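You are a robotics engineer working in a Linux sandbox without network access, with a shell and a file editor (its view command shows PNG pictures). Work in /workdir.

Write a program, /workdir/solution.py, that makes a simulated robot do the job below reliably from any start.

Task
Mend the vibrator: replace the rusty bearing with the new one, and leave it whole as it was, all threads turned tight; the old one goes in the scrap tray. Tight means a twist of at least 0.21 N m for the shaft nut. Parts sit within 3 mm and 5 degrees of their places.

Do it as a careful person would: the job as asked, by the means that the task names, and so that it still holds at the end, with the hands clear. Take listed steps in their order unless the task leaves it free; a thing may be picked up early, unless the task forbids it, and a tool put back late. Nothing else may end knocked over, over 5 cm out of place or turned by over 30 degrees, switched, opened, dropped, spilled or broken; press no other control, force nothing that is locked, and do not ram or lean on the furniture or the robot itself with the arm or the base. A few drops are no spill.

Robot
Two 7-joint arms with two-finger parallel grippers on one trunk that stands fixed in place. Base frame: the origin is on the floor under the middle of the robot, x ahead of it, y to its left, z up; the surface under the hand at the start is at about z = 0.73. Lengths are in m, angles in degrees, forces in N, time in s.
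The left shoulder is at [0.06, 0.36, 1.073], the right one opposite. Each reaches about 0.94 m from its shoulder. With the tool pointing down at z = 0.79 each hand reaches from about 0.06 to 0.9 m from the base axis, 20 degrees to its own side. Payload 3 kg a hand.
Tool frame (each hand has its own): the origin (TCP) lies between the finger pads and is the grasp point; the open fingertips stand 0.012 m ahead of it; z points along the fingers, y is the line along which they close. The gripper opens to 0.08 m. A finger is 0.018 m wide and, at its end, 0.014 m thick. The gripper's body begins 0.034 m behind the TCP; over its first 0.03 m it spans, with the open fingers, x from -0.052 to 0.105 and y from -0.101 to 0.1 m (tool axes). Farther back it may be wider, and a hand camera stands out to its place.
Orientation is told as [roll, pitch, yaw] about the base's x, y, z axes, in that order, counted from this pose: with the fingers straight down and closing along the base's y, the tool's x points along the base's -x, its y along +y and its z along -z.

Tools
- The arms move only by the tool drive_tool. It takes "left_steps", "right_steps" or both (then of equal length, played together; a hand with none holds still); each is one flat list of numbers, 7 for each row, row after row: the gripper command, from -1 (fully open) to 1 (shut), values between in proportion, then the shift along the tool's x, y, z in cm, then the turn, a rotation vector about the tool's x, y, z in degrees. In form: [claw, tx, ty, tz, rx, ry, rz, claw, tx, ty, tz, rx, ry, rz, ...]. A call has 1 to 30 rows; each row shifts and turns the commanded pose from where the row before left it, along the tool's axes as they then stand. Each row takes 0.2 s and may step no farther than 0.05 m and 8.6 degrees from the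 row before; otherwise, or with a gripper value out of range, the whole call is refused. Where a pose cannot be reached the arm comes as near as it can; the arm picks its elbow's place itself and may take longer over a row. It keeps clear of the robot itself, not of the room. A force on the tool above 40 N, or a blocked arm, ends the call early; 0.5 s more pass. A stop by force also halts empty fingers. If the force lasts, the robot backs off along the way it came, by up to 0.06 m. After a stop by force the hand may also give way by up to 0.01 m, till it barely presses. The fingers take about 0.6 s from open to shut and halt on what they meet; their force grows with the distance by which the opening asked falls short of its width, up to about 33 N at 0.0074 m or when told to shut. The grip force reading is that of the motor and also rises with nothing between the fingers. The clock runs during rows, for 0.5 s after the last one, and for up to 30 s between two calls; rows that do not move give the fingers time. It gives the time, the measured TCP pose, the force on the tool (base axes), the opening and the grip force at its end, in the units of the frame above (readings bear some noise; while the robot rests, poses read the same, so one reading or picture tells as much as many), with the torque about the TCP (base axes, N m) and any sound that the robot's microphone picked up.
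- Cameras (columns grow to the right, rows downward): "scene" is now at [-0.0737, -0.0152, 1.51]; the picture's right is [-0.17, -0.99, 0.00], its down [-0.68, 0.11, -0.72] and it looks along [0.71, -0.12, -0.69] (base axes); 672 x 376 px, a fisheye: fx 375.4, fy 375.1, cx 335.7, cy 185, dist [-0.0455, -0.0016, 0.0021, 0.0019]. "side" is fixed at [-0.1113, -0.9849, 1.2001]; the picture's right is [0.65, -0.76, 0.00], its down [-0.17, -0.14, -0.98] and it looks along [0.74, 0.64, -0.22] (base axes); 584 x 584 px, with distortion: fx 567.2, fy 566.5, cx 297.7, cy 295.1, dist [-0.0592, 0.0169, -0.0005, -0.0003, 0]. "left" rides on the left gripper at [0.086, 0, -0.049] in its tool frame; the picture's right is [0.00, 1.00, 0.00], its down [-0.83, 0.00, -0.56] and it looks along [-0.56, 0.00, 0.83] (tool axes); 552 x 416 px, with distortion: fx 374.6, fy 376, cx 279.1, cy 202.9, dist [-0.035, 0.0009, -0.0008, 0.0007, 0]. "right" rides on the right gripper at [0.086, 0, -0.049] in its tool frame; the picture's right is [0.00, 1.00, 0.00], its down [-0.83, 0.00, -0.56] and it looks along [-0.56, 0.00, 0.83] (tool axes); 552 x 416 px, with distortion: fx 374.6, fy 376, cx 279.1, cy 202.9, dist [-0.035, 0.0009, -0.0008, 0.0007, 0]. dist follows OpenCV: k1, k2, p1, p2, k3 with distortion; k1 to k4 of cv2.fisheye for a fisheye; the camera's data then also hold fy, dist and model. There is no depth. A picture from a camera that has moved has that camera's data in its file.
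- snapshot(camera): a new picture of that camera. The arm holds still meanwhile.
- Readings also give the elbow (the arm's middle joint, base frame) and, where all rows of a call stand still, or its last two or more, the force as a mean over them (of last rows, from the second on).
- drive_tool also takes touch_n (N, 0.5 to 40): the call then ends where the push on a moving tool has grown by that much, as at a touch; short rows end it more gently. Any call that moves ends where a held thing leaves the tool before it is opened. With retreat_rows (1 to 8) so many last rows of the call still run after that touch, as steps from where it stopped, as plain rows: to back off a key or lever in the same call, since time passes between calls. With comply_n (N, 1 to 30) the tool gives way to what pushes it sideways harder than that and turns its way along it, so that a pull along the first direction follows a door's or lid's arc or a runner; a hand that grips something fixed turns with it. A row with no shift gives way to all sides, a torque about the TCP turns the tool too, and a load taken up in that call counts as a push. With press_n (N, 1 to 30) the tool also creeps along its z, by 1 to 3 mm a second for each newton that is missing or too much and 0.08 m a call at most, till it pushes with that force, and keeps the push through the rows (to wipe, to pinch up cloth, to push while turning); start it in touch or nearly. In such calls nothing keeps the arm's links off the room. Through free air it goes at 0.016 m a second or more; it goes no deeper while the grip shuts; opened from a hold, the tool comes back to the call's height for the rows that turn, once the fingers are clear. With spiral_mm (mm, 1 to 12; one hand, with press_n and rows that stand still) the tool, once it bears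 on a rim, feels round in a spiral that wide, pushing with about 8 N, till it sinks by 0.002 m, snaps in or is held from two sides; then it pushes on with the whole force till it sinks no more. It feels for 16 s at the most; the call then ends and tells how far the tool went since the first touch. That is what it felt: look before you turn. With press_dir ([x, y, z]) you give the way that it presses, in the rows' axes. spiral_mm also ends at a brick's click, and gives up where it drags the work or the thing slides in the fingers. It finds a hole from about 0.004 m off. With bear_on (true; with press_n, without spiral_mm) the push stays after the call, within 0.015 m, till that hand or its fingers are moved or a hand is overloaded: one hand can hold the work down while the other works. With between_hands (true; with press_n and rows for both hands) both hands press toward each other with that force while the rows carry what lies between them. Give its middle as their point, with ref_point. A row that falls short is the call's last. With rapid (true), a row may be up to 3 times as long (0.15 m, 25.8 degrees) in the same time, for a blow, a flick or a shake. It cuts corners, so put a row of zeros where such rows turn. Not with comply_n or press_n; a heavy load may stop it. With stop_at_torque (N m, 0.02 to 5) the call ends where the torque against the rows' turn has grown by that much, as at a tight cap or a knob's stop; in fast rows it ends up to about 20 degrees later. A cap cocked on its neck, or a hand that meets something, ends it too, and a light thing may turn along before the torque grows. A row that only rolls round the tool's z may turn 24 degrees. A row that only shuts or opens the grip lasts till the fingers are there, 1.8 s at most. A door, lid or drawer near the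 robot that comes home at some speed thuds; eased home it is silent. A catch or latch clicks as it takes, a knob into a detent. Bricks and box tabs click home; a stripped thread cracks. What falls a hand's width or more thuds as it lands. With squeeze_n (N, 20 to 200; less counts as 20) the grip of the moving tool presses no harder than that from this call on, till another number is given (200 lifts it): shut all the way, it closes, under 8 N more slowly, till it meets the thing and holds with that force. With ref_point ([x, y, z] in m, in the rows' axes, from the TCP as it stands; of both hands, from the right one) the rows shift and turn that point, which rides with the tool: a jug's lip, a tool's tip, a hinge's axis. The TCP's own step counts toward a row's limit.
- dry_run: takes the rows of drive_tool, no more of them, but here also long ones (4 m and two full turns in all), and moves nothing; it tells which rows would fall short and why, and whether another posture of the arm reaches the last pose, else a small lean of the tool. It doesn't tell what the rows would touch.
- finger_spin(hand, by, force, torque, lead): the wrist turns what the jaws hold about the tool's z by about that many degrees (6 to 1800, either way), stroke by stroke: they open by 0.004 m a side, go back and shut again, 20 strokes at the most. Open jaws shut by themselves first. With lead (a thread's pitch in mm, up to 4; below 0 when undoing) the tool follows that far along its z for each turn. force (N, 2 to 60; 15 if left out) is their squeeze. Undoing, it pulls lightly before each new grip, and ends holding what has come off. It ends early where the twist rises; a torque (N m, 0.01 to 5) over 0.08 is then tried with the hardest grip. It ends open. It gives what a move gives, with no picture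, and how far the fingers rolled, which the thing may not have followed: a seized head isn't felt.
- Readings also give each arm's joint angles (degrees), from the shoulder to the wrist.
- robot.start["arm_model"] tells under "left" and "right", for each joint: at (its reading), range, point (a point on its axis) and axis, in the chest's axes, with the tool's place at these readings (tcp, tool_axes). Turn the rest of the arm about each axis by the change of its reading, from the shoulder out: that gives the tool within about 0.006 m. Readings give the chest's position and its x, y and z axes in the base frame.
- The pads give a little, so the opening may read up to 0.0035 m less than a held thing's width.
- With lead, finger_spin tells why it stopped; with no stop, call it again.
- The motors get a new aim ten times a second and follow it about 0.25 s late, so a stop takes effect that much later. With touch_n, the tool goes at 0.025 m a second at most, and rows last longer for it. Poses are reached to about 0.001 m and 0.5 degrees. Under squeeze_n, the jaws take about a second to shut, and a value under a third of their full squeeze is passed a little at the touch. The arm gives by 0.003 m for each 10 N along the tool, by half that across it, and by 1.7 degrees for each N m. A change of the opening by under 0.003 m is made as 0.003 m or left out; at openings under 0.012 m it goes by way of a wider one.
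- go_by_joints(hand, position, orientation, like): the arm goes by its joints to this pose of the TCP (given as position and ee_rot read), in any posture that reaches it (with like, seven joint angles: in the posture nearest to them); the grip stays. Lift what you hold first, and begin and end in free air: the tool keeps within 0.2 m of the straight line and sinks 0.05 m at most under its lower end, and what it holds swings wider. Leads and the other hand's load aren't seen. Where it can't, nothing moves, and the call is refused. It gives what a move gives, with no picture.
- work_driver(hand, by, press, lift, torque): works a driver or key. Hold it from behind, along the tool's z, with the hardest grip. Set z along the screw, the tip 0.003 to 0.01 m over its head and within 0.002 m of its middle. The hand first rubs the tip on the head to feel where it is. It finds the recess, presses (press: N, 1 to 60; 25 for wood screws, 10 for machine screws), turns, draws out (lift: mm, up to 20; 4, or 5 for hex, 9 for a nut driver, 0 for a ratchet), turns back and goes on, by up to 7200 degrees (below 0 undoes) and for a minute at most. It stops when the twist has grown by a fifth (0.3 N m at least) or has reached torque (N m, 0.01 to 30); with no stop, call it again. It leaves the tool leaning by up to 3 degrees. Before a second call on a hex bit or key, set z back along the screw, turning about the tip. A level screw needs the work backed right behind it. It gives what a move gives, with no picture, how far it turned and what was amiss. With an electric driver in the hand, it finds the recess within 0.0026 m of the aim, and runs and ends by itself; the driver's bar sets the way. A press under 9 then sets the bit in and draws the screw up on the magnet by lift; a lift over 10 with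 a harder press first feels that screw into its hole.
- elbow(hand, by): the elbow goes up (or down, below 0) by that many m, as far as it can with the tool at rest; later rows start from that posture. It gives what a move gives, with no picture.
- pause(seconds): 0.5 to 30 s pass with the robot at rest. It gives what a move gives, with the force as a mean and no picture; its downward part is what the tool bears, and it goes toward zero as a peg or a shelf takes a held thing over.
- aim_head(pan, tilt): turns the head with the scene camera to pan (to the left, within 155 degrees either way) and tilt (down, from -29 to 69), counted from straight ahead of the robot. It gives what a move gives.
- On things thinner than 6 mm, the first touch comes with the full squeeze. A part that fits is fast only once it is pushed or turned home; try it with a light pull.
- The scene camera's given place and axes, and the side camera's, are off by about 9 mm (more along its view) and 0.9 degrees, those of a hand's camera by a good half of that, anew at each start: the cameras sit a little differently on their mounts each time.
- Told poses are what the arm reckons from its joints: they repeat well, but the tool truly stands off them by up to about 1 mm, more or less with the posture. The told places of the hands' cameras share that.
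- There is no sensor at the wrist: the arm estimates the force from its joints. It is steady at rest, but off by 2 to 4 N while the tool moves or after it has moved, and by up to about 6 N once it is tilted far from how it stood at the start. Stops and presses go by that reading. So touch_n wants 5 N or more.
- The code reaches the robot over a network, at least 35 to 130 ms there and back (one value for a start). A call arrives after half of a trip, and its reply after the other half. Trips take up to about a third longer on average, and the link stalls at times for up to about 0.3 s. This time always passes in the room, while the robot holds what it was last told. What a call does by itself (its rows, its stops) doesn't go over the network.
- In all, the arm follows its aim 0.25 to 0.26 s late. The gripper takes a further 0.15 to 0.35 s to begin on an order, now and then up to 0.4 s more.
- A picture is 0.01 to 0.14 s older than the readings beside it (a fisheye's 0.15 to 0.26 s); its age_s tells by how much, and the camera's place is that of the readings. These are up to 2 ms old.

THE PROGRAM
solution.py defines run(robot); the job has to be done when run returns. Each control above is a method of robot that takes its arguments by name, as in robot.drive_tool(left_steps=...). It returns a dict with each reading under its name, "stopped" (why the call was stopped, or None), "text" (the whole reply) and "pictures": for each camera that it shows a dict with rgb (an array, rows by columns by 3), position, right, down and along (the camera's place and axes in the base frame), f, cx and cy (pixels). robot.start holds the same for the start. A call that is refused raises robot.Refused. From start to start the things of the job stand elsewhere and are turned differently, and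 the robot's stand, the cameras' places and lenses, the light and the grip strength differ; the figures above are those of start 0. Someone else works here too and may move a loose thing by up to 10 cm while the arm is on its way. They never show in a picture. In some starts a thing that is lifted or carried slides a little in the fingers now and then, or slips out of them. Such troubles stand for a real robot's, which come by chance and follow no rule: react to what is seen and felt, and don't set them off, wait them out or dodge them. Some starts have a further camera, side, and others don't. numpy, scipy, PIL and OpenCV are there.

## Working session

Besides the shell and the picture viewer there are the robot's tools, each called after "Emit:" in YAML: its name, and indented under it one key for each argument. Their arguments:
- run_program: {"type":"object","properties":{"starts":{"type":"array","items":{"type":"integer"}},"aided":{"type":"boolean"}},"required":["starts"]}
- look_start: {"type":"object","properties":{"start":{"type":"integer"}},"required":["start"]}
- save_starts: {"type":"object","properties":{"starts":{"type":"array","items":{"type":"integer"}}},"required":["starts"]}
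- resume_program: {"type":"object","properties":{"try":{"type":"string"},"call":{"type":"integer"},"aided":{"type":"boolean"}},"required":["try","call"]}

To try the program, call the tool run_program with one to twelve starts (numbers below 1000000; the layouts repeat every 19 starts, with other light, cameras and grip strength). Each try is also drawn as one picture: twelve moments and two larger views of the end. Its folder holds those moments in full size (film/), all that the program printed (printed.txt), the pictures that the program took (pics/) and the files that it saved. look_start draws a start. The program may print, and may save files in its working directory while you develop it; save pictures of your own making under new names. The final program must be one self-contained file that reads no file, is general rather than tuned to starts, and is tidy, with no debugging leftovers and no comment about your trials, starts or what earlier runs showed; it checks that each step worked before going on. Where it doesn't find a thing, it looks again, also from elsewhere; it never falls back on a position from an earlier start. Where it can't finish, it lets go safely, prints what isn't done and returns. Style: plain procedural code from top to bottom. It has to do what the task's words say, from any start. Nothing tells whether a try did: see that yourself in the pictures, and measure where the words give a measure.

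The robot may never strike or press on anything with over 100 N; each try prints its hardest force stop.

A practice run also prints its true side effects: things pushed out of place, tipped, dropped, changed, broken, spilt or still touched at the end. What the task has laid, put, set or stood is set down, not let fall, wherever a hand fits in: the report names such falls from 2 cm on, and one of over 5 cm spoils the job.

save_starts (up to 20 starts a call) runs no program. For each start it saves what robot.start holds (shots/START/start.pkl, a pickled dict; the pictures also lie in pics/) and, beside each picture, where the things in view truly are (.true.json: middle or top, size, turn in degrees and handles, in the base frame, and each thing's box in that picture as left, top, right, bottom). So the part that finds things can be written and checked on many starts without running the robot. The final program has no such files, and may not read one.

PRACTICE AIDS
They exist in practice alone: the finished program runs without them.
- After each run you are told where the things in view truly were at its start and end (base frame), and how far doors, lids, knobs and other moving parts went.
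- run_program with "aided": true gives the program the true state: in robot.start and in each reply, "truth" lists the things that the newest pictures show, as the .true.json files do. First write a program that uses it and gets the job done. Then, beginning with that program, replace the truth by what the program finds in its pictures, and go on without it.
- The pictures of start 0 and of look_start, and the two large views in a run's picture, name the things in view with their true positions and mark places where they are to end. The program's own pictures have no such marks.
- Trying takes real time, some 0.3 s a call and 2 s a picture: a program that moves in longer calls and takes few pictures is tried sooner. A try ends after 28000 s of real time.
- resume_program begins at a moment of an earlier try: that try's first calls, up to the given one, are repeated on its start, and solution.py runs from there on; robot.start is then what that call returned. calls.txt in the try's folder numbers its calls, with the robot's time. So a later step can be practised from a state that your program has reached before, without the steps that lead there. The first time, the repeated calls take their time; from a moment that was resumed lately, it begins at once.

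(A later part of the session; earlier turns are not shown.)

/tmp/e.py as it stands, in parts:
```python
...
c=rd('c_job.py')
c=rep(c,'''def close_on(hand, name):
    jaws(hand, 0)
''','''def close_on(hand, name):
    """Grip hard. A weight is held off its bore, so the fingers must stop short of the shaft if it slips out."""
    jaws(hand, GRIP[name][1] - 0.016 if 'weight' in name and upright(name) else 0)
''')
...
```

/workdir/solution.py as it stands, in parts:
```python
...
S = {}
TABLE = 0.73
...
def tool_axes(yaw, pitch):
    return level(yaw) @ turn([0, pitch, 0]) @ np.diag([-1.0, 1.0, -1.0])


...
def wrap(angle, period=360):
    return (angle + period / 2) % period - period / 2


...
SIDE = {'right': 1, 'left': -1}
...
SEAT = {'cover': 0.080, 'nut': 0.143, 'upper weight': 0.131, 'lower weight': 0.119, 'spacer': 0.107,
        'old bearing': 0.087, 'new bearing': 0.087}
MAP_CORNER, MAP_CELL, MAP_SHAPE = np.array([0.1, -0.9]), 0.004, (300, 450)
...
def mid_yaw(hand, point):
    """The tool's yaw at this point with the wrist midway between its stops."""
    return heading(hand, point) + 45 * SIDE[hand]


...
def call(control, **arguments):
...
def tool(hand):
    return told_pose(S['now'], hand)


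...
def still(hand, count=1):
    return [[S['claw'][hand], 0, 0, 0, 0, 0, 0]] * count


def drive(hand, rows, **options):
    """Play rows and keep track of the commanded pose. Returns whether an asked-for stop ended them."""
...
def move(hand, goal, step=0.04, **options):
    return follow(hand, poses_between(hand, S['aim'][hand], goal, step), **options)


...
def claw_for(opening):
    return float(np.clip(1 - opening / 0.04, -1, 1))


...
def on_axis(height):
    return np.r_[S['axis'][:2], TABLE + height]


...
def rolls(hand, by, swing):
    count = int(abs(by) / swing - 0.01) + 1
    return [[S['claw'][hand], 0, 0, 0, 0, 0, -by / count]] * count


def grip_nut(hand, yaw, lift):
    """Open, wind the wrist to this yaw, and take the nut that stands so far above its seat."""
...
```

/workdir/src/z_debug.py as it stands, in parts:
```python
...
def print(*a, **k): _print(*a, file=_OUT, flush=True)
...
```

Emit:
run_program:
  starts: [1000,1001,1002,1003,1004,1005,1006,1007,1008,1009,1010,1011]

```text
start 1000: the program ran to its end; ended at 802 s after 404 calls; force stops 0; side effects: none; picture: runs/042_start1000/film.png
truly, at the start (base frame, m): new bearing middle [0.619, 0.14, 0.74], turned -24.0 degrees; weight cover middle [0.73, 0.0, 0.867], turned -90.0 degrees; scrap tray top [0.903, 0.248, 0.734], turned -109.0 degrees
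truly, at the end (base frame, m): new bearing middle [0.731, 0.0, 0.827], turned 90.0 degrees; weight cover middle [0.73, 0.0, 0.867], turned -90.0 degrees; rusty bearing middle [0.887, 0.249, 0.744], turned -104.0 degrees; scrap tray top [0.903, 0.248, 0.734], turned -109.0 degrees
Trouble with the old bearing: stopped in row 5 (left hand): the held thing left the tool.
The vibrator is mended.

start 1001: the program ran to its end; ended at 782 s after 392 calls; force stops 0; side effects: none; picture: runs/042_start1001/film.png
truly, at the start (base frame, m): new bearing middle [0.526, -0.157, 0.74], turned 171.0 degrees; weight cover middle [0.68, -0.1, 0.867], turned -90.0 degrees; scrap tray top [0.756, 0.135, 0.734], turned 8.0 degrees; scrap tray middle [0.756, 0.135, 0.745], turned 8.0 degrees
truly, at the end (base frame, m): new bearing middle [0.68, -0.099, 0.827], turned 90.0 degrees; weight cover middle [0.68, -0.1, 0.867], turned -91.0 degrees; rusty bearing middle [0.764, 0.14, 0.744], turned -123.0 degrees; scrap tray top [0.756, 0.135, 0.734], turned 8.0 degrees
Trouble with the new bearing: stopped in row 7 (right hand): the held thing left the tool.
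Trouble with the new bearing: the fingers missed the new bearing.
The vibrator is mended.

start 1002: the program ran to its end; ended at 1284 s after 720 calls; force stops 0; side effects: none; picture: runs/042_start1002/film.png
truly, at the start (base frame, m): new bearing middle [0.626, 0.087, 0.74], turned -18.0 degrees; weight cover middle [0.73, -0.15, 0.867], turned -90.0 degrees; scrap tray top [0.78, 0.068, 0.734], turned -89.0 degrees; scrap tray middle [0.78, 0.068, 0.745], turned -89.0 degrees
truly, at the end (base frame, m): new bearing middle [0.73, -0.149, 0.827], turned -91.0 degrees; weight cover middle [0.73, -0.15, 0.867], turned -89.0 degrees; rusty bearing middle [0.777, 0.061, 0.744], turned -63.0 degrees; scrap tray top [0.78, 0.068, 0.734], turned -89.0 degrees
The vibrator is mended.

start 1003: the program ran to its end; ended at 683 s after 354 calls; force stops 0; side effects: none; picture: runs/042_start1003/film.png
truly, at the start (base frame, m): new bearing middle [0.602, -0.069, 0.74], turned 98.0 degrees; weight cover middle [0.68, -0.2, 0.867], turned -90.0 degrees; scrap tray top [0.772, 0.102, 0.734], turned -66.0 degrees; scrap tray middle [0.772, 0.102, 0.745], turned -66.0 degrees
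truly, at the end (base frame, m): new bearing middle [0.68, -0.2, 0.827], turned 90.0 degrees; weight cover middle [0.68, -0.2, 0.867], turned -89.0 degrees; rusty bearing middle [0.767, 0.105, 0.744], turned -95.0 degrees; scrap tray top [0.772, 0.102, 0.734], turned -66.0 degrees
The vibrator is mended.

start 1004: the program ran to its end; ended at 674 s after 365 calls; force stops 0; side effects: none; picture: runs/042_start1004/film.png
truly, at the start (base frame, m): new bearing middle [0.463, 0.017, 0.74], turned -23.0 degrees; weight cover middle [0.68, -0.1, 0.867], turned -90.0 degrees; scrap tray top [0.801, 0.123, 0.734], turned 85.0 degrees; leaflet middle [0.933, -0.293, 0.863], turned -92.0 degrees
truly, at the end (base frame, m): new bearing middle [0.68, -0.099, 0.827], turned -91.0 degrees; weight cover middle [0.68, -0.1, 0.867], turned -89.0 degrees; rusty bearing middle [0.797, 0.13, 0.744], turned -47.0 degrees; scrap tray top [0.801, 0.123, 0.734], turned 85.0 degrees
The vibrator is mended.

start 1005: the program ran to its end; ended at 849 s after 431 calls; force stops 1, the hardest at 40 N; side effects: none; picture: runs/042_start1005/film.png
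truly, at the start (base frame, m): new bearing middle [0.549, 0.228, 0.74], turned 84.0 degrees; weight cover middle [0.68, 0.1, 0.867], turned -90.0 degrees; scrap tray top [0.941, 0.226, 0.734], turned -87.0 degrees
truly, at the end (base frame, m): new bearing middle [0.681, 0.1, 0.827], turned 90.0 degrees; weight cover middle [0.68, 0.1, 0.867], turned -91.0 degrees; rusty bearing middle [0.916, 0.232, 0.744], turned -80.0 degrees; scrap tray top [0.941, 0.226, 0.734], turned -87.0 degrees
Trouble with the nut: stopped in row 6 (left hand): the held thing left the tool.
Trouble with the cover: stopped in row 7 (left hand): the force on the tool passed its limit at 40 N (the readings are from after the stop).
The vibrator is mended.

start 1006: the program ran to its end; ended at 647 s after 349 calls; force stops 0; side effects: none; picture: runs/042_start1006/film.png
truly, at the start (base frame, m): new bearing middle [0.55, 0.001, 0.74], turned 73.0 degrees; weight cover middle [0.68, -0.05, 0.867], turned -90.0 degrees; scrap tray top [0.753, 0.132, 0.734], turned -23.0 degrees
truly, at the end (base frame, m): new bearing middle [0.679, -0.05, 0.827], turned 90.0 degrees; weight cover middle [0.68, -0.05, 0.867], turned -89.0 degrees; rusty bearing middle [0.76, 0.134, 0.744], turned -78.0 degrees; scrap tray top [0.753, 0.132, 0.734], turned -23.0 degrees
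The vibrator is mended.

start 1007: the program ran to its end; ended at 710 s after 375 calls; force stops 0; side effects: none; picture: runs/042_start1007/film.png
truly, at the start (base frame, m): new bearing middle [0.436, -0.072, 0.74], turned -19.0 degrees; weight cover middle [0.73, -0.15, 0.867], turned -90.0 degrees; scrap tray top [0.778, 0.143, 0.734], turned -102.0 degrees
truly, at the end (base frame, m): new bearing middle [0.73, -0.149, 0.827], turned -89.0 degrees; spacer collar middle [0.73, -0.149, 0.843], turned -80.0 degrees; half-moon weight middle [0.719, -0.149, 0.855], turned -91.0 degrees; weight cover middle [0.73, -0.15, 0.867], turned -89.0 degrees; rusty bearing middle [0.785, 0.148, 0.744], turned -52.0 degrees; scrap tray top [0.778, 0.143, 0.734], turned -102.0 degrees
Trouble with the lower weight: the fingers missed the lower weight.
The vibrator is mended.

start 1008: the program ran to its end; ended at 785 s after 389 calls; force stops 1, the hardest at 40 N; side effects: none; picture: runs/042_start1008/film.png
truly, at the start (base frame, m): new bearing middle [0.78, 0.12, 0.74], turned 162.0 degrees; weight cover middle [0.73, 0.0, 0.867], turned -90.0 degrees; scrap tray top [0.753, 0.285, 0.734], turned -86.0 degrees
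truly, at the end (base frame, m): new bearing middle [0.73, 0.001, 0.827], turned -90.0 degrees; half-moon weight middle [0.719, 0.001, 0.855], turned -90.0 degrees; half-moon weight middle [0.719, 0.0, 0.867], turned -90.0 degrees; weight cover middle [0.73, 0.0, 0.867], turned -90.0 degrees; rusty bearing middle [0.759, 0.279, 0.744], turned -36.0 degrees; scrap tray top [0.753, 0.285, 0.734], turned -86.0 degrees
Trouble with the nut: stopped in row 18 (right hand): the force on the tool passed its limit at 40 N (the readings are from after the stop).
The vibrator is mended.

start 1009: the program ran to its end; ended at 741 s after 396 calls; force stops 0; side effects: none; picture: runs/042_start1009/film.png
truly, at the start (base frame, m): new bearing middle [0.627, 0.072, 0.74], turned 32.0 degrees; weight cover middle [0.78, -0.1, 0.867], turned -90.0 degrees; scrap tray top [0.827, 0.173, 0.734], turned -60.0 degrees
truly, at the end (base frame, m): new bearing middle [0.781, -0.1, 0.827], turned 90.0 degrees; weight cover middle [0.78, -0.1, 0.867], turned -90.0 degrees; rusty bearing middle [0.819, 0.174, 0.744], turned -33.0 degrees; scrap tray top [0.827, 0.173, 0.734], turned -60.0 degrees
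Trouble with the nut: the fingers missed the nut.
The vibrator is mended.

start 1010: the program ran to its end; ended at 747 s after 396 calls; force stops 0; side effects: none; picture: runs/042_start1010/film.png
truly, at the start (base frame, m): new bearing middle [0.567, 0.204, 0.74], turned -171.0 degrees; weight cover middle [0.68, -0.05, 0.867], turned -90.0 degrees; scrap tray top [0.725, 0.236, 0.734], turned -51.0 degrees; leaflet middle [0.884, -0.447, 0.863], turned -100.0 degrees; scrap tray middle [0.725, 0.236, 0.745], turned -51.0 degrees
truly, at the end (base frame, m): new bearing middle [0.68, -0.05, 0.827], turned -90.0 degrees; weight cover middle [0.68, -0.05, 0.867], turned -90.0 degrees; rusty bearing middle [0.725, 0.227, 0.744], turned -100.0 degrees; scrap tray top [0.725, 0.236, 0.734], turned -51.0 degrees
Trouble with the cover: stopped in row 13 (right hand): the held thing left the tool.
The vibrator is mended.

start 1011: the program ran to its end; ended at 726 s after 377 calls; force stops 0; side effects: none; picture: runs/042_start1011/film.png
truly, at the start (base frame, m): new bearing middle [0.585, 0.317, 0.74], turned 173.0 degrees; weight cover middle [0.68, 0.0, 0.867], turned -90.0 degrees; scrap tray top [0.922, 0.176, 0.734], turned -68.0 degrees
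truly, at the end (base frame, m): new bearing middle [0.68, 0.001, 0.827], turned 90.0 degrees; spacer collar middle [0.68, 0.0, 0.843], turned -79.0 degrees; half-moon weight middle [0.669, 0.001, 0.855], turned -92.0 degrees; weight cover middle [0.68, 0.0, 0.867], turned -89.0 degrees; rusty bearing middle [0.911, 0.192, 0.744], turned -119.0 degrees; scrap tray top [0.922, 0.176, 0.734], turned -68.0 degrees
The vibrator is mended.
```

View /workdir/runs/042_start1008/film.png

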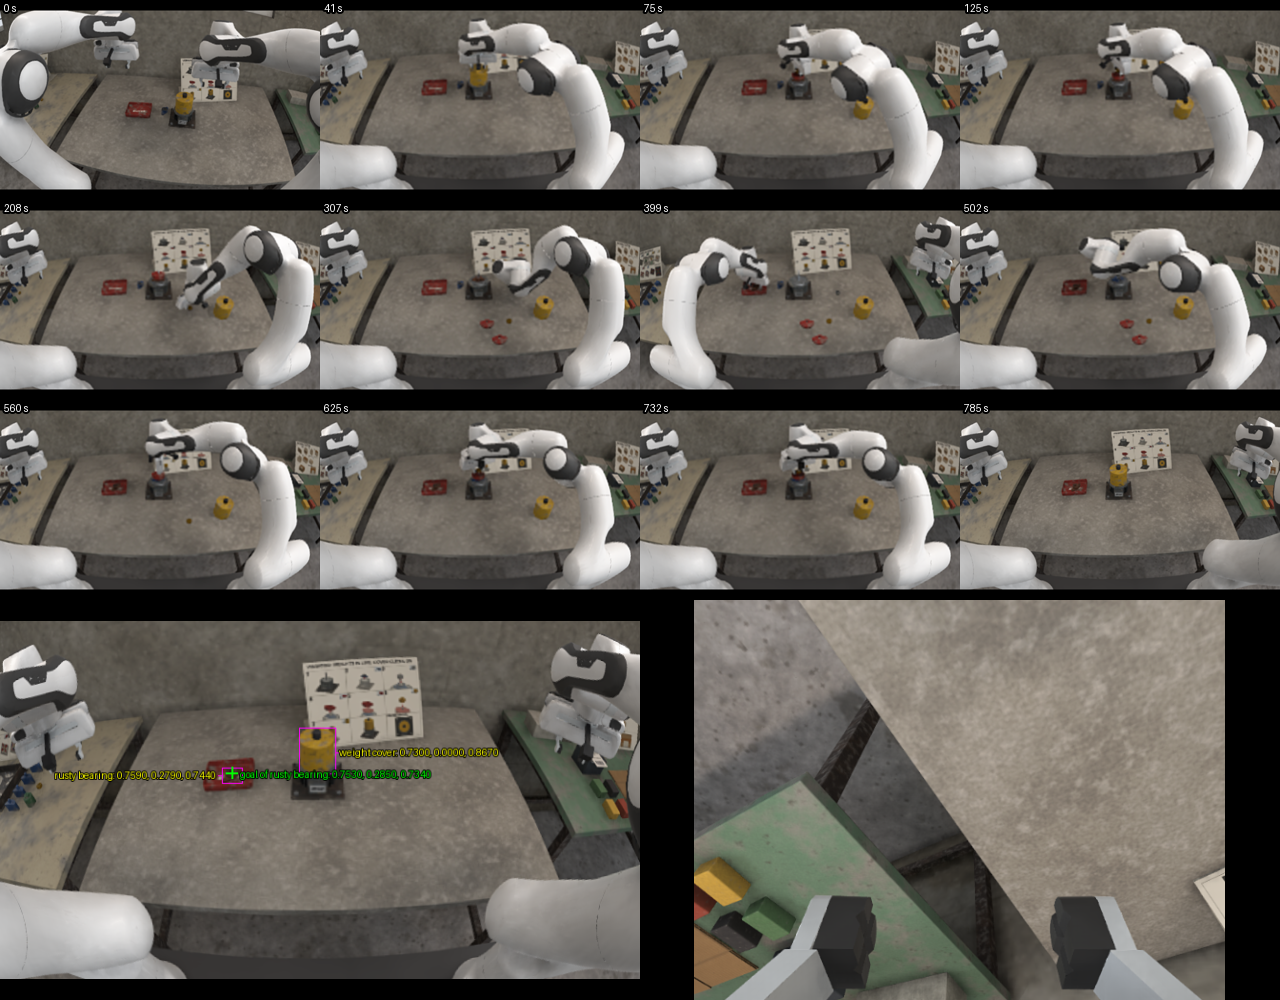

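```bash
cd /workdir; head -5 runs/042_start1008/calls.txt | cut -c1-300; grep -n -i "limit" runs/042_start1008/calls.txt runs/042_start1005/calls.txt | cut -c1-400; ls runs/042_start1008; ls runs/042_start1008/pics | wc -l
```

```text
1 4.4 s drive_tool
2 7.9 s drive_tool
3 9.1 s aim_head
4 10.2 s pause
5 10.4 s snapshot
calls.txt
film
film.png
pics
printed.txt
solution.py
180
```

View /workdir/runs/042_start1002/film.png

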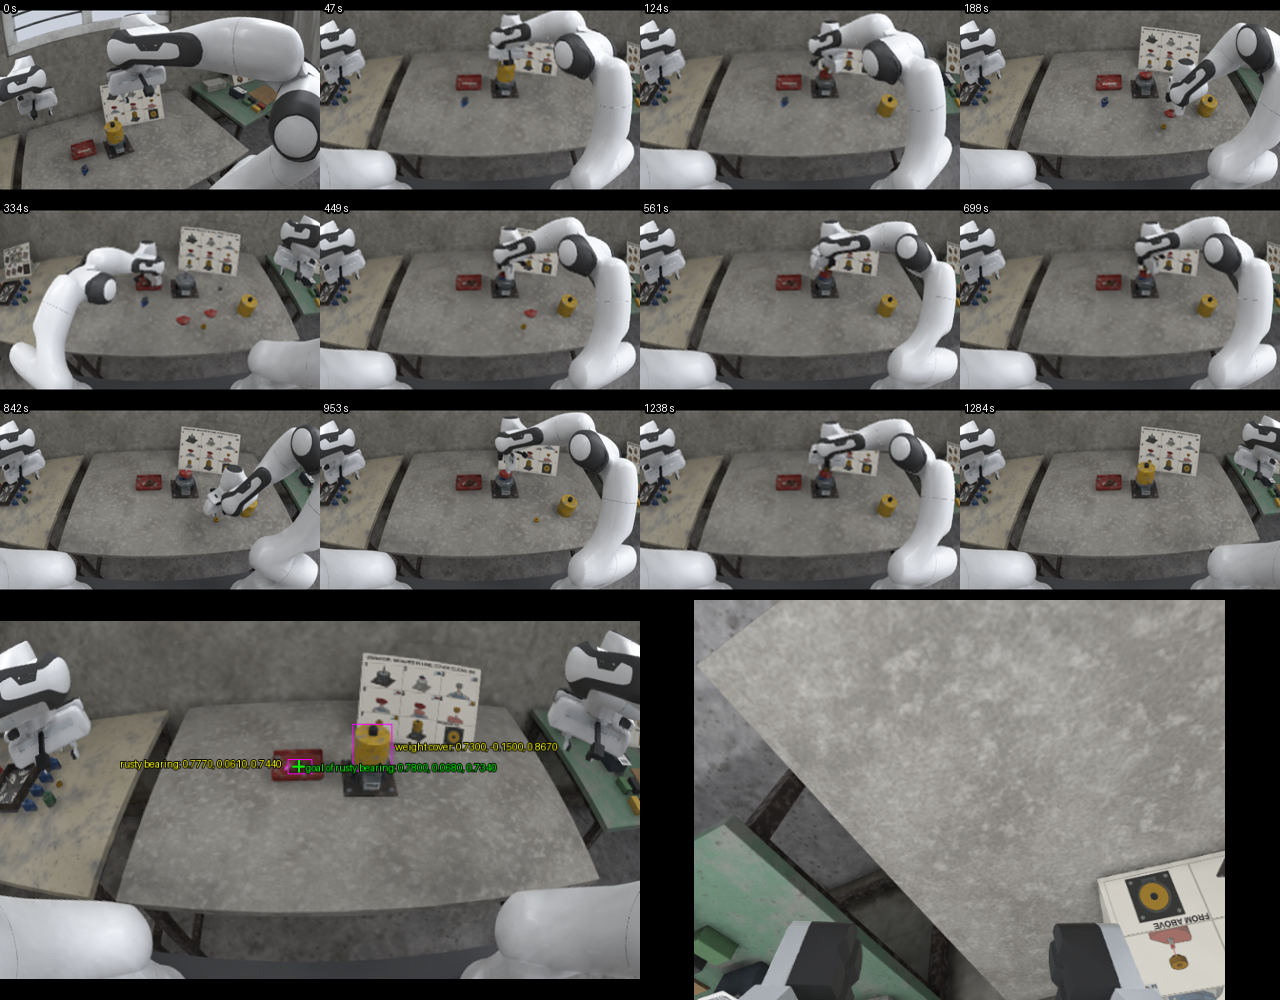

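```bash
cd /workdir; cat > dev/ends.py <<'E'
import sys,glob
from PIL import Image, ImageDraw
ds=[d for p in sys.argv[1:] for d in sorted(glob.glob(f'/workdir/runs/{p}*'))]
W,H=426,250
im=Image.new('RGB',(W*3,H*((len(ds)+2)//3)))
for i,d in enumerate(ds):
    f=Image.open(d+'/film.png').convert('RGB').crop((80,630,560,912)).resize((W,H),Image.LANCZOS)
    ImageDraw.Draw(f).text((4,4),d.split('/')[-1],fill=(255,255,0)); im.paste(f,(i%3*W,i//3*H))
im.save('/workdir/dev/ends.png')
E
python dev/ends.py 042; ls runs/042_start1002/film; ls runs/042_start1002/pics | head -8
```

```text
00_0s.png
01_47s.png
02_124s.png
03_188s.png
04_334s.png
05_449s.png
06_561s.png
07_699s.png
08_842s.png
09_953s.png
10_1238s.png
11_1284s.png
000_left.json
000_left.png
000_right.json
000_right.png
000_scene.json
000_scene.png
000_side.json
000_side.png
```

View /workdir/dev/ends.png

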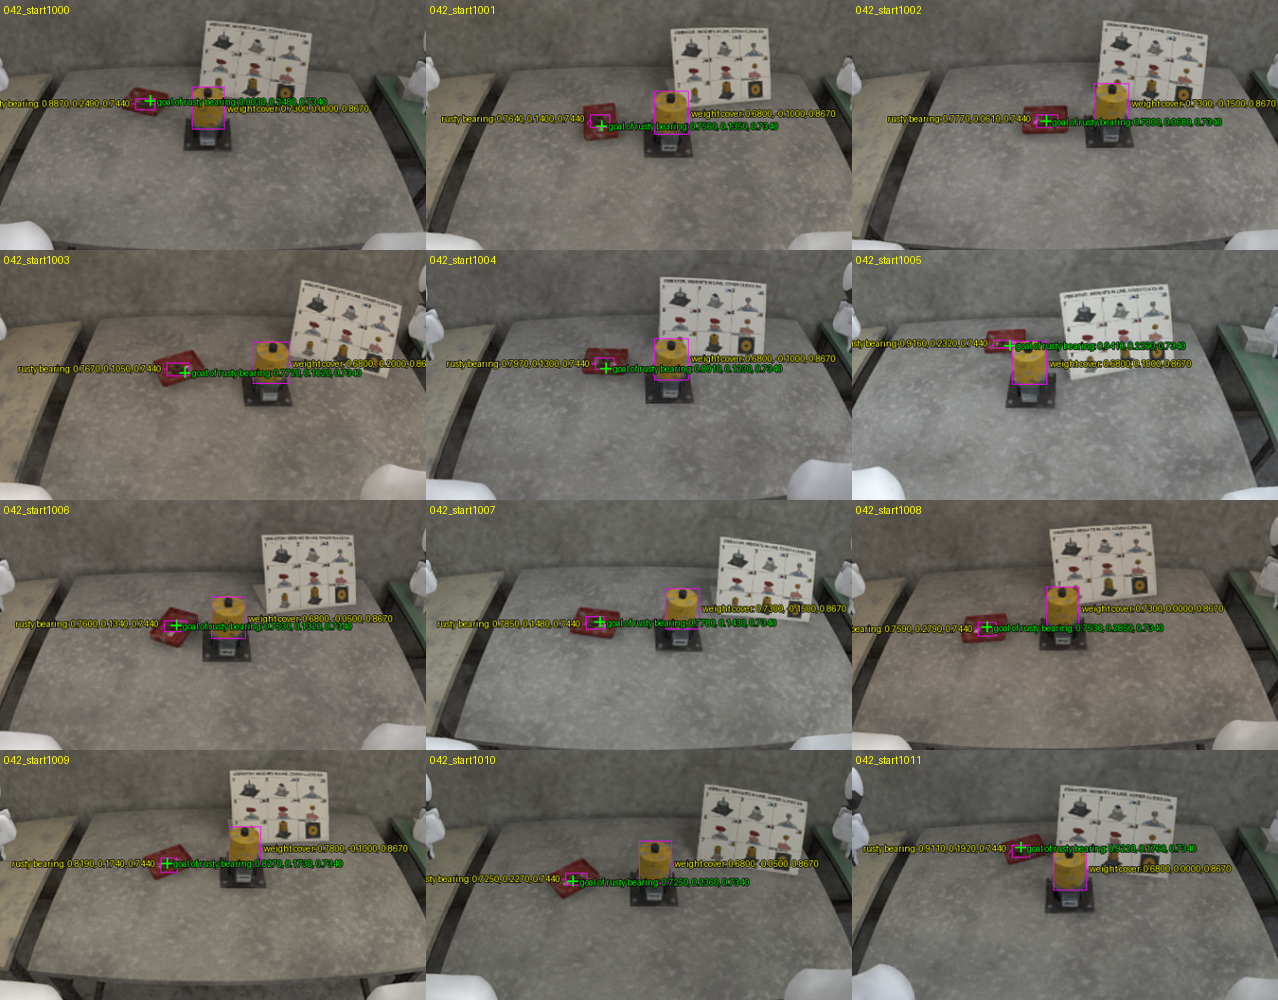

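Emit:
run_program:
  starts: [2012,2013,2014,2015,2016,2017,2018,2019,2020,2021,2022,2023]

```text
start 2012: the program ran to its end; ended at 668 s after 350 calls; force stops 0; side effects: none; picture: runs/043_start2012/film.png
truly, at the start (base frame, m): new bearing middle [0.549, 0.228, 0.74], turned 84.0 degrees; weight cover middle [0.68, 0.1, 0.867], turned -90.0 degrees; scrap tray top [0.94, 0.226, 0.734], turned -87.0 degrees
truly, at the end (base frame, m): new bearing middle [0.68, 0.1, 0.827], turned 90.0 degrees; weight cover middle [0.68, 0.1, 0.867], turned -90.0 degrees; rusty bearing middle [0.916, 0.23, 0.744], turned -80.0 degrees; scrap tray top [0.94, 0.226, 0.734], turned -87.0 degrees
The vibrator is mended.

start 2013: the program ran to its end; ended at 668 s after 344 calls; force stops 0; side effects: none; picture: runs/043_start2013/film.png
truly, at the start (base frame, m): new bearing middle [0.55, 0.001, 0.74], turned 73.0 degrees; weight cover middle [0.68, -0.05, 0.867], turned -90.0 degrees; scrap tray top [0.753, 0.133, 0.734], turned -23.0 degrees
truly, at the end (base frame, m): new bearing middle [0.68, -0.049, 0.827], turned 90.0 degrees; weight cover middle [0.68, -0.05, 0.867], turned -89.0 degrees; rusty bearing middle [0.74, 0.143, 0.744], turned -78.0 degrees; scrap tray top [0.753, 0.133, 0.734], turned -23.0 degrees
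The vibrator is mended.

start 2014: the program ran to its end; ended at 719 s after 378 calls; force stops 0; side effects: none; picture: runs/043_start2014/film.png
truly, at the start (base frame, m): new bearing middle [0.436, -0.072, 0.74], turned -19.0 degrees; weight cover middle [0.73, -0.15, 0.867], turned -90.0 degrees; scrap tray top [0.778, 0.143, 0.734], turned -102.0 degrees; scrap tray middle [0.778, 0.143, 0.745], turned -102.0 degrees
truly, at the end (base frame, m): new bearing middle [0.731, -0.15, 0.827], turned -90.0 degrees; weight cover middle [0.73, -0.15, 0.867], turned -89.0 degrees; rusty bearing middle [0.774, 0.15, 0.744], turned -62.0 degrees; scrap tray top [0.778, 0.143, 0.734], turned -102.0 degrees
The vibrator is mended.

start 2015: the program ran to its end; ended at 847 s after 432 calls; force stops 0; side effects: none; picture: runs/043_start2015/film.png
truly, at the start (base frame, m): new bearing middle [0.78, 0.12, 0.74], turned 162.0 degrees; weight cover middle [0.73, 0.0, 0.867], turned -90.0 degrees; scrap tray top [0.753, 0.285, 0.734], turned -86.0 degrees
truly, at the end (base frame, m): new bearing middle [0.73, 0.001, 0.827], turned -90.0 degrees; weight cover middle [0.73, 0.0, 0.867], turned -89.0 degrees; rusty bearing middle [0.747, 0.302, 0.744], turned -62.0 degrees; scrap tray top [0.753, 0.285, 0.734], turned -86.0 degrees
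Trouble with the new bearing: the left arm fell short.
Trouble with the nut: the nut is not in its place.
The vibrator is mended.

start 2016: the program ran to its end; ended at 795 s after 418 calls; force stops 0; side effects: none; picture: runs/043_start2016/film.png
truly, at the start (base frame, m): new bearing middle [0.627, 0.072, 0.74], turned 32.0 degrees; weight cover middle [0.78, -0.1, 0.867], turned -90.0 degrees; scrap tray top [0.827, 0.173, 0.734], turned -60.0 degrees
truly, at the end (base frame, m): new bearing middle [0.78, -0.099, 0.827], turned 90.0 degrees; weight cover middle [0.78, -0.1, 0.867], turned -89.0 degrees; rusty bearing middle [0.821, 0.192, 0.744], turned -104.0 degrees; scrap tray top [0.827, 0.173, 0.734], turned -60.0 degrees
The vibrator is mended.

start 2017: the program ran to its end; ended at 764 s after 383 calls; force stops 0; side effects: none; picture: runs/043_start2017/film.png
truly, at the start (base frame, m): new bearing middle [0.567, 0.204, 0.74], turned -171.0 degrees; weight cover middle [0.68, -0.05, 0.867], turned -90.0 degrees; scrap tray top [0.725, 0.236, 0.734], turned -51.0 degrees
truly, at the end (base frame, m): new bearing middle [0.681, -0.05, 0.827], turned -90.0 degrees; weight cover middle [0.68, -0.05, 0.867], turned -89.0 degrees; rusty bearing middle [0.725, 0.229, 0.744], turned -91.0 degrees; scrap tray top [0.725, 0.236, 0.734], turned -51.0 degrees
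Trouble with the spacer: the fingers missed the spacer.
The vibrator is mended.

start 2018: the program ran to its end; ended at 809 s after 408 calls; force stops 0; side effects: none; picture: runs/043_start2018/film.png
truly, at the start (base frame, m): new bearing middle [0.585, 0.317, 0.74], turned 173.0 degrees; weight cover middle [0.68, 0.0, 0.867], turned -90.0 degrees; scrap tray top [0.922, 0.176, 0.734], turned -68.0 degrees; leaflet middle [0.886, -0.171, 0.863], turned -100.0 degrees
truly, at the end (base frame, m): new bearing middle [0.681, 0.0, 0.827], turned 90.0 degrees; spacer collar middle [0.68, 0.0, 0.843], turned -123.0 degrees; half-moon weight middle [0.669, 0.001, 0.855], turned -92.0 degrees; weight cover middle [0.68, 0.0, 0.867], turned -90.0 degrees; rusty bearing middle [0.906, 0.175, 0.744], turned -109.0 degrees; scrap tray top [0.922, 0.176, 0.734], turned -68.0 degrees
Trouble with the spacer: the fingers missed the spacer.
The vibrator is mended.

start 2019: the program ran to its end; ended at 826 s after 424 calls; force stops 0; side effects: none; picture: runs/043_start2019/film.png
truly, at the start (base frame, m): new bearing middle [0.58, -0.027, 0.74], turned 153.0 degrees; weight cover middle [0.68, -0.2, 0.867], turned -90.0 degrees; scrap tray top [0.765, 0.1, 0.734], turned -102.0 degrees
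truly, at the end (base frame, m): new bearing middle [0.68, -0.201, 0.827], turned 90.0 degrees; weight cover middle [0.68, -0.2, 0.867], turned -83.0 degrees; rusty bearing middle [0.76, 0.097, 0.744], turned -75.0 degrees; scrap tray top [0.765, 0.1, 0.734], turned -102.0 degrees
Trouble with the new bearing: stopped in row 6 (right hand): the held thing left the tool.
Trouble with the nut: stopped in row 8 (right hand): the held thing left the tool.
Trouble with the cover: it is not clear how the cover lies in the fingers.
The vibrator is mended.

start 2020: the program ran to its end; ended at 862 s after 478 calls; force stops 0; side effects: none; picture: runs/043_start2020/film.png
truly, at the start (base frame, m): new bearing middle [0.553, 0.088, 0.74], turned -109.0 degrees; weight cover middle [0.68, -0.1, 0.867], turned -90.0 degrees; scrap tray top [0.917, 0.103, 0.734], turned -51.0 degrees
truly, at the end (base frame, m): new bearing middle [0.681, -0.1, 0.827], turned -90.0 degrees; weight cover middle [0.68, -0.1, 0.867], turned -89.0 degrees; rusty bearing middle [0.891, 0.131, 0.744], turned -109.0 degrees; scrap tray top [0.917, 0.103, 0.734], turned -51.0 degrees
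The vibrator is mended.

start 2021: the program ran to its end; ended at 762 s after 392 calls; force stops 0; side effects: none; picture: runs/043_start2021/film.png
truly, at the start (base frame, m): new bearing middle [0.594, -0.046, 0.74], turned 163.0 degrees; weight cover middle [0.78, -0.1, 0.867], turned -90.0 degrees; scrap tray top [0.726, 0.136, 0.734], turned -43.0 degrees; scrap tray middle [0.726, 0.136, 0.745], turned -43.0 degrees
truly, at the end (base frame, m): new bearing middle [0.78, -0.1, 0.827], turned 90.0 degrees; weight cover middle [0.78, -0.1, 0.867], turned -89.0 degrees; rusty bearing middle [0.726, 0.128, 0.744], turned -99.0 degrees; scrap tray top [0.726, 0.136, 0.734], turned -43.0 degrees
Trouble with the upper weight: stopped in row 7 (right hand): the held thing left the tool.
Trouble with the spacer: the fingers missed the spacer.
The vibrator is mended.

start 2022: the program ran to its end; ended at 708 s after 363 calls; force stops 0; side effects: none; picture: runs/043_start2022/film.png
truly, at the start (base frame, m): new bearing middle [0.528, 0.04, 0.74], turned 17.0 degrees; weight cover middle [0.68, -0.1, 0.867], turned -90.0 degrees; scrap tray top [0.842, 0.034, 0.734], turned -70.0 degrees
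truly, at the end (base frame, m): new bearing middle [0.68, -0.1, 0.827], turned 90.0 degrees; weight cover middle [0.68, -0.1, 0.867], turned -89.0 degrees; rusty bearing middle [0.836, 0.039, 0.744], turned -99.0 degrees; scrap tray top [0.842, 0.034, 0.734], turned -70.0 degrees
The vibrator is mended.

start 2023: the program ran to its end; ended at 662 s after 341 calls; force stops 0; side effects: none; picture: runs/043_start2023/film.png
truly, at the start (base frame, m): new bearing middle [0.472, 0.048, 0.74], turned 107.0 degrees; weight cover middle [0.68, -0.05, 0.867], turned -90.0 degrees; scrap tray top [0.75, 0.217, 0.734], turned -65.0 degrees
truly, at the end (base frame, m): new bearing middle [0.68, -0.05, 0.827], turned 90.0 degrees; weight cover middle [0.68, -0.05, 0.867], turned -90.0 degrees; rusty bearing middle [0.751, 0.223, 0.744], turned -23.0 degrees; scrap tray top [0.75, 0.217, 0.734], turned -65.0 degrees
The vibrator is mended.
```

```bash
cd /workdir; cp solution.py dev/final_v7.py; md5sum solution.py; ls runs/043_start2015/pics | tail -40 | grep png | tr '\n' ' '; echo; tail -45 runs/043_start2015/calls.txt | tr '\n' ';'; cat runs/043_start2015/pics/$(ls runs/043_start2015/pics | grep json | tail -1) | head -c 600
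```

```text
54c092b39aeb242d0d9116fd93eb1a18  solution.py
330_right.png 337_right.png 353_right.png 356_right.png 358_right.png 360_right.png 361_scene.png 362_scene.png 366_right.png 374_right.png 378_right.png 382_right.png 387_right.png 455_right.png 456_scene.png 458_right.png 459_scene.png 461_right.png 467_right.png 475_right.png 
388 765.2 s drive_tool;389 766.6 s drive_tool;390 773.9 s drive_tool;391 775.2 s drive_tool;392 778.4 s drive_tool;393 779.7 s drive_tool;394 781.1 s drive_tool;395 782.5 s drive_tool;396 786.2 s drive_tool;397 787.2 s drive_tool;398 788.6 s drive_tool;399 789.9 s drive_tool;400 791.0 s drive_tool;401 792.3 s drive_tool;402 793.7 s drive_tool;403 795.1 s drive_tool;404 796.4 s drive_tool;405 797.8 s drive_tool;406 799.2 s drive_tool;407 800.5 s drive_tool;408 801.9 s drive_tool;409 803.3 s drive_tool;410 804.2 s drive_tool;411 804.3 s snapshot;412 804.5 s snapshot;413 806.7 s drive_tool;414 806.7 s snapshot;415 807.0 s snapshot;416 812.1 s drive_tool;417 812.2 s snapshot;418 813.4 s drive_tool;419 814.4 s drive_tool;420 816.7 s drive_tool;421 818.6 s drive_tool;422 824.2 s drive_tool;423 824.2 s snapshot;424 825.3 s drive_tool;425 826.2 s drive_tool;426 827.2 s drive_tool;427 834.1 s drive_tool;428 837.5 s drive_tool;429 839.7 s drive_tool;430 840.9 s drive_tool;431 840.9 s snapshot;432 846.6 s drive_tool;{"position": [0.6451, -0.0008, 0.9947], "right": [-0.0092, 0.9999, 0.0013], "down": [0.8271, 0.0069, 0.5621], "along": [0.562, 0.0063, -0.8272], "f": 374.6, "cx": 279.1, "cy": 202.9, "fy": 376.0, "dist": [-0.035, 0.0009, -0.0008, 0.0007, 0], "model": "radial", "age_s": 0.048}
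```

```bash
cd /workdir; cat > dev/pt.py <<'E'
import sys,glob,os
def shots(d):
    calls=[l.split() for l in open(d+'/calls.txt')]
    snaps=[(int(c[0]),float(c[1])) for c in calls if c[-1]=='snapshot']
    pics=[p for p in sorted(os.listdir(d+'/pics')) if p.endswith('png') and not p.startswith('000')]
    assert len(pics)==len(snaps),(len(pics),len(snaps))
    return [(n,t,p) for (n,t),p in zip(snaps,pics)]
if __name__=='__main__':
  for pat in sys.argv[1:]:
    for d in sorted(glob.glob(f'/workdir/runs/{pat}*')):
        s=shots(d); g=max(i for i in range(1,len(s)) if s[i][0]-s[i-1][0]>30)
        sc=[x for x in s[g:] if 'scene' in x[2]]
        print(d.split('/')[-1], sc[1][0], 'gap',s[g][0]-s[g-1][0])
E
python dev/pt.py 043; python - <<'E'
import sys; sys.path.insert(0,'/workdir/dev')
from pt import shots
print([(n,round(t),p[:-4]) for n,t,p in shots('/workdir/runs/043_start2015')[-36:]])
E
```

```text
043_start2012 335 gap 80
043_start2013 326 gap 71
043_start2014 360 gap 73
043_start2015 415 gap 65
043_start2016 400 gap 69
043_start2017 364 gap 71
043_start2018 391 gap 91
043_start2019 388 gap 75
043_start2020 460 gap 163
043_start2021 373 gap 64
043_start2022 344 gap 71
043_start2023 322 gap 71
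[(234, 464, '270_right'), (235, 464, '271_scene'), (237, 468, '273_right'), (244, 481, '280_right'), (251, 492, '288_right'), (252, 492, '289_scene'), (254, 498, '291_right'), (260, 509, '297_right'), (267, 519, '305_right'), (268, 520, '306_scene'), (270, 524, '308_right'), (277, 538, '315_right'), (285, 548, '324_right'), (286, 548, '325_scene'), (288, 551, '327_right'), (289, 551, '328_scene'), (291, 557, '330_right'), (298, 569, '337_right'), (313, 590, '353_right'), (316, 599, '356_right'), (318, 602, '358_right'), (320, 604, '360_right'), (321, 610, '361_scene'), (322, 610, '362_scene'), (326, 617, '366_right'), (334, 636, '374_right'), (338, 642, '378_right'), (341, 650, '382_right'), (346, 660, '387_right'), (411, 804, '455_right'), (412, 804, '456_scene'), (414, 807, '458_right'), (415, 807, '459_scene'), (417, 812, '461_right'), (423, 824, '467_right'), (431, 841, '475_right')]
```

```bash
cd /workdir; python - <<'E'
from PIL import Image, ImageDraw
names=['330_right','337_right','353_right','356_right','358_right','360_right','366_right','374_right','458_right']
im=Image.new('RGB',(1242,936))
for i,n in enumerate(names):
    f=Image.open(f'runs/043_start2015/pics/{n}.png').convert('RGB').resize((414,312)); ImageDraw.Draw(f).text((4,4),n,fill=(255,255,0)); im.paste(f,(i%3*414,i//3*312))
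im.save('dev/m.png')
E
sed -n 298,314p runs/043_start2015/calls.txt | tr '\n' ';'
```

```text
298 568.9 s snapshot;299 569.9 s drive_tool;300 570.9 s drive_tool;301 573.1 s drive_tool;302 574.7 s drive_tool;303 578.1 s drive_tool;304 579.0 s drive_tool;305 580.4 s drive_tool;306 581.8 s drive_tool;307 582.8 s drive_tool;308 584.2 s drive_tool;309 585.6 s drive_tool;310 586.9 s drive_tool;311 588.5 s drive_tool;312 589.5 s drive_tool;313 589.5 s snapshot;314 593.0 s drive_tool;
```

View /workdir/dev/m.png

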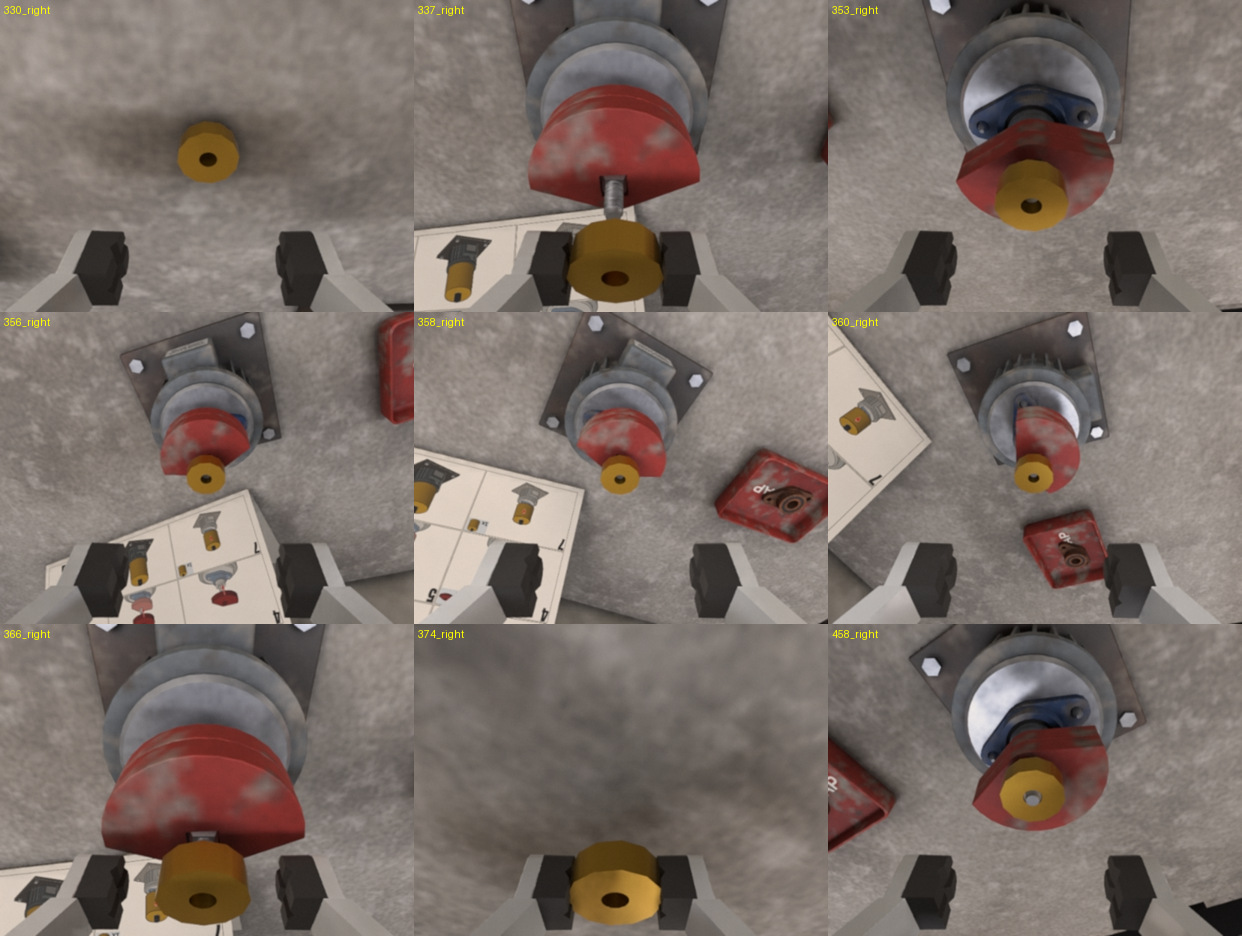

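```bash
cd /workdir; cat > dev/probe.py <<'E'


def run(robot):
    S.clear()
    S.update({'robot': robot, 'now': dict(robot.start), 'claw': {'left': -1, 'right': -1}, 'hand': 'right',
              'mount': {}, 'white': {}, 'leaflet': np.zeros(MAP_SHAPE, np.float32),
              'motor yaws': [], 'at': {}, 'home': {}, 'held': {}, 'heard': [], 'stack': []})
    S['aim'] = {hand: tool(hand) for hand in SIDE}
    hand = max(SIDE, key=lambda h: tool(h)[0][0])
    S['claw'][hand] = claw_for(S['now'][hand + '_opening'])
    def truth():
        return [t for t in call('snapshot', camera=hand)['truth'] if t['name'] not in ('leaflet', 'scrap tray')]
    T = truth()
    print('; '.join(f"{t['name']} {t.get('centre')} {t['yaw']} tilt {t.get('tilt')}" for t in T if 'rusty' not in t['name'] and 'cover' not in t['name']))
    nut = [t for t in T if 'nut' in t['name']][0]
    S['axis'] = np.r_[tool(hand)[0][:2], TABLE]
    yaw = mid_yaw(hand, S['axis']) + 60
    yaw += wrap(nut['yaw'] + 15 - yaw, 30) + 5
    move(hand, (on_axis(SEAT['nut'] + 0.05), tool_axes(yaw, 0)))
    S['claw'][hand] = claw_for(0.04)
    drive(hand, still(hand, 3))
    grip_nut(hand, yaw, 0)
    out = []
    for k in range(11):
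        drive(hand, rolls(hand, -2, 3) + still(hand, 3))
        out.append(f"{S['now'][hand + '_moment'][2]}/{S['now'][hand + '_opening'] * 1000:.1f}/{[t['yaw'] for t in truth() if 'nut' in t['name']][0] - nut['yaw']:.0f}")
    print('twist/opening/nut turn:', ' '.join(out))
E
cat dev/final_v7.py dev/probe.py > solution.py
```

```text
(no output)
```

Emit:
resume_program:
  try: "043_start2015"
  call: 415
  aided: true

```text
start 2015: the program crashed; ended at 795 s after 7 calls; force stops 1, the hardest at 40 N; side effects: none; picture: runs/044_start2015/film.png
truly, at the start (base frame, m): new bearing middle [0.78, 0.12, 0.74], turned 162.0 degrees; weight cover middle [0.73, 0.0, 0.867], turned -90.0 degrees; scrap tray top [0.753, 0.285, 0.734], turned -86.0 degrees
truly, at the end (base frame, m): new bearing middle [0.73, 0.001, 0.827], turned -90.0 degrees; spacer collar middle [0.73, 0.001, 0.843], turned -96.0 degrees; half-moon weight middle [0.719, 0.001, 0.855], turned -95.0 degrees; half-moon weight middle [0.369, -0.101, 0.736], turned -91.0 degrees; shaft nut middle [0.482, -0.16, 0.738], turned -173.0 degrees; weight cover middle [0.56, -0.36, 0.786], turned -90.0 degrees; rusty bearing middle [0.747, 0.302, 0.744], turned -62.0 degrees; scrap tray top [0.753, 0.285, 0.734], turned -86.0 degrees; leaflet middle [1.015, -0.171, 0.863], turned -79.0 degrees; scrap tray middle [0.753, 0.285, 0.745], turned -86.0 degrees
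new bearing [0.73, 0.001, 0.827] -90.0 tilt 0; half-moon weight [0.719, 0.001, 0.855] -95.0 tilt 0; half-moon weight [0.369, -0.101, 0.736] -91.0 tilt 0; shaft nut [0.482, -0.16, 0.738] -173.0 tilt 0
Traceback (most recent call last):
  File "solution.py", line 1637, in run
    grip_nut(hand, yaw, 0)
    ~~~~~~~~^^^^^^^^^^^^^^
  File "solution.py", line 1237, in grip_nut
    raise RuntimeError('the fingers missed the nut')
RuntimeError: the fingers missed the nut
```

Emit:
resume_program:
  try: "043_start2014"
  call: 360
  aided: true

```text
start 2014: the program ran to its end; ended at 704 s after 30 calls; force stops 0; side effects: vb nut is still touched; picture: runs/045_start2014/film.png
truly, at the start (base frame, m): new bearing middle [0.436, -0.072, 0.74], turned -19.0 degrees; weight cover middle [0.73, -0.15, 0.867], turned -90.0 degrees; scrap tray top [0.778, 0.143, 0.734], turned -102.0 degrees; scrap tray middle [0.778, 0.143, 0.745], turned -102.0 degrees
truly, at the end (base frame, m): new bearing middle [0.731, -0.15, 0.827], turned -90.0 degrees; spacer collar middle [0.731, -0.15, 0.843], turned -91.0 degrees; half-moon weight middle [0.719, -0.149, 0.855], turned -94.0 degrees; half-moon weight middle [0.719, -0.149, 0.867], turned -95.0 degrees; shaft nut middle [0.73, -0.15, 0.881], turned 139.0 degrees; weight cover middle [0.56, -0.501, 0.786], turned -90.0 degrees; rusty bearing middle [0.774, 0.15, 0.744], turned -62.0 degrees; scrap tray top [0.778, 0.143, 0.734], turned -102.0 degrees; scrap tray middle [0.778, 0.143, 0.745], turned -102.0 degrees; leaflet middle [0.928, -0.526, 0.863], turned -94.0 degrees
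new bearing [0.731, -0.15, 0.827] -90.0 tilt 0; spacer collar [0.731, -0.15, 0.843] -91.0 tilt 0; half-moon weight [0.719, -0.149, 0.855] -93.0 tilt 0; half-moon weight [0.719, -0.149, 0.867] -93.0 tilt 0; shaft nut [0.73, -0.15, 0.881] 143.0 tilt 0
twist/opening/nut turn: 0.02/28.6/0 -0.11/28.3/0 -0.27/28.0/0 -0.27/27.6/1 -0.29/27.4/1 0.31/27.4/1 0.39/27.4/0 0.37/27.4/-1 0.49/27.6/-2 0.53/27.8/-3 0.41/27.8/-4
```

Emit:
resume_program:
  try: "043_start2020"
  call: 460
  aided: true

```text
start 2020: the program ran to its end; ended at 846 s after 28 calls; force stops 0; side effects: vb nut is still touched; picture: runs/046_start2020/film.png
truly, at the start (base frame, m): new bearing middle [0.553, 0.088, 0.74], turned -109.0 degrees; weight cover middle [0.68, -0.1, 0.867], turned -90.0 degrees; scrap tray top [0.917, 0.103, 0.734], turned -51.0 degrees
truly, at the end (base frame, m): new bearing middle [0.681, -0.1, 0.827], turned -90.0 degrees; spacer collar middle [0.68, -0.099, 0.843], turned -90.0 degrees; half-moon weight middle [0.669, -0.099, 0.855], turned -94.0 degrees; half-moon weight middle [0.669, -0.099, 0.867], turned -94.0 degrees; shaft nut middle [0.68, -0.1, 0.881], turned 143.0 degrees; weight cover middle [0.5, -0.46, 0.786], turned -90.0 degrees; rusty bearing middle [0.891, 0.131, 0.744], turned -109.0 degrees; scrap tray top [0.917, 0.103, 0.734], turned -51.0 degrees; leaflet middle [0.964, -0.285, 0.863], turned -78.0 degrees; scrap tray middle [0.917, 0.103, 0.745], turned -51.0 degrees
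new bearing [0.681, -0.1, 0.827] -90.0 tilt 0; spacer collar [0.68, -0.099, 0.843] -90.0 tilt 0; half-moon weight [0.669, -0.099, 0.855] -94.0 tilt 0; half-moon weight [0.669, -0.099, 0.867] -93.0 tilt 0; shaft nut [0.68, -0.1, 0.881] 146.0 tilt 0
twist/opening/nut turn: 0.06/28.4/0 -0.1/28.4/0 -0.1/28.1/0 -0.15/27.7/0 -0.19/27.4/0 0.11/27.4/0 0.33/27.4/-1 0.31/27.4/-1 0.26/27.7/-2 0.48/27.7/-2 0.35/28.1/-3
```

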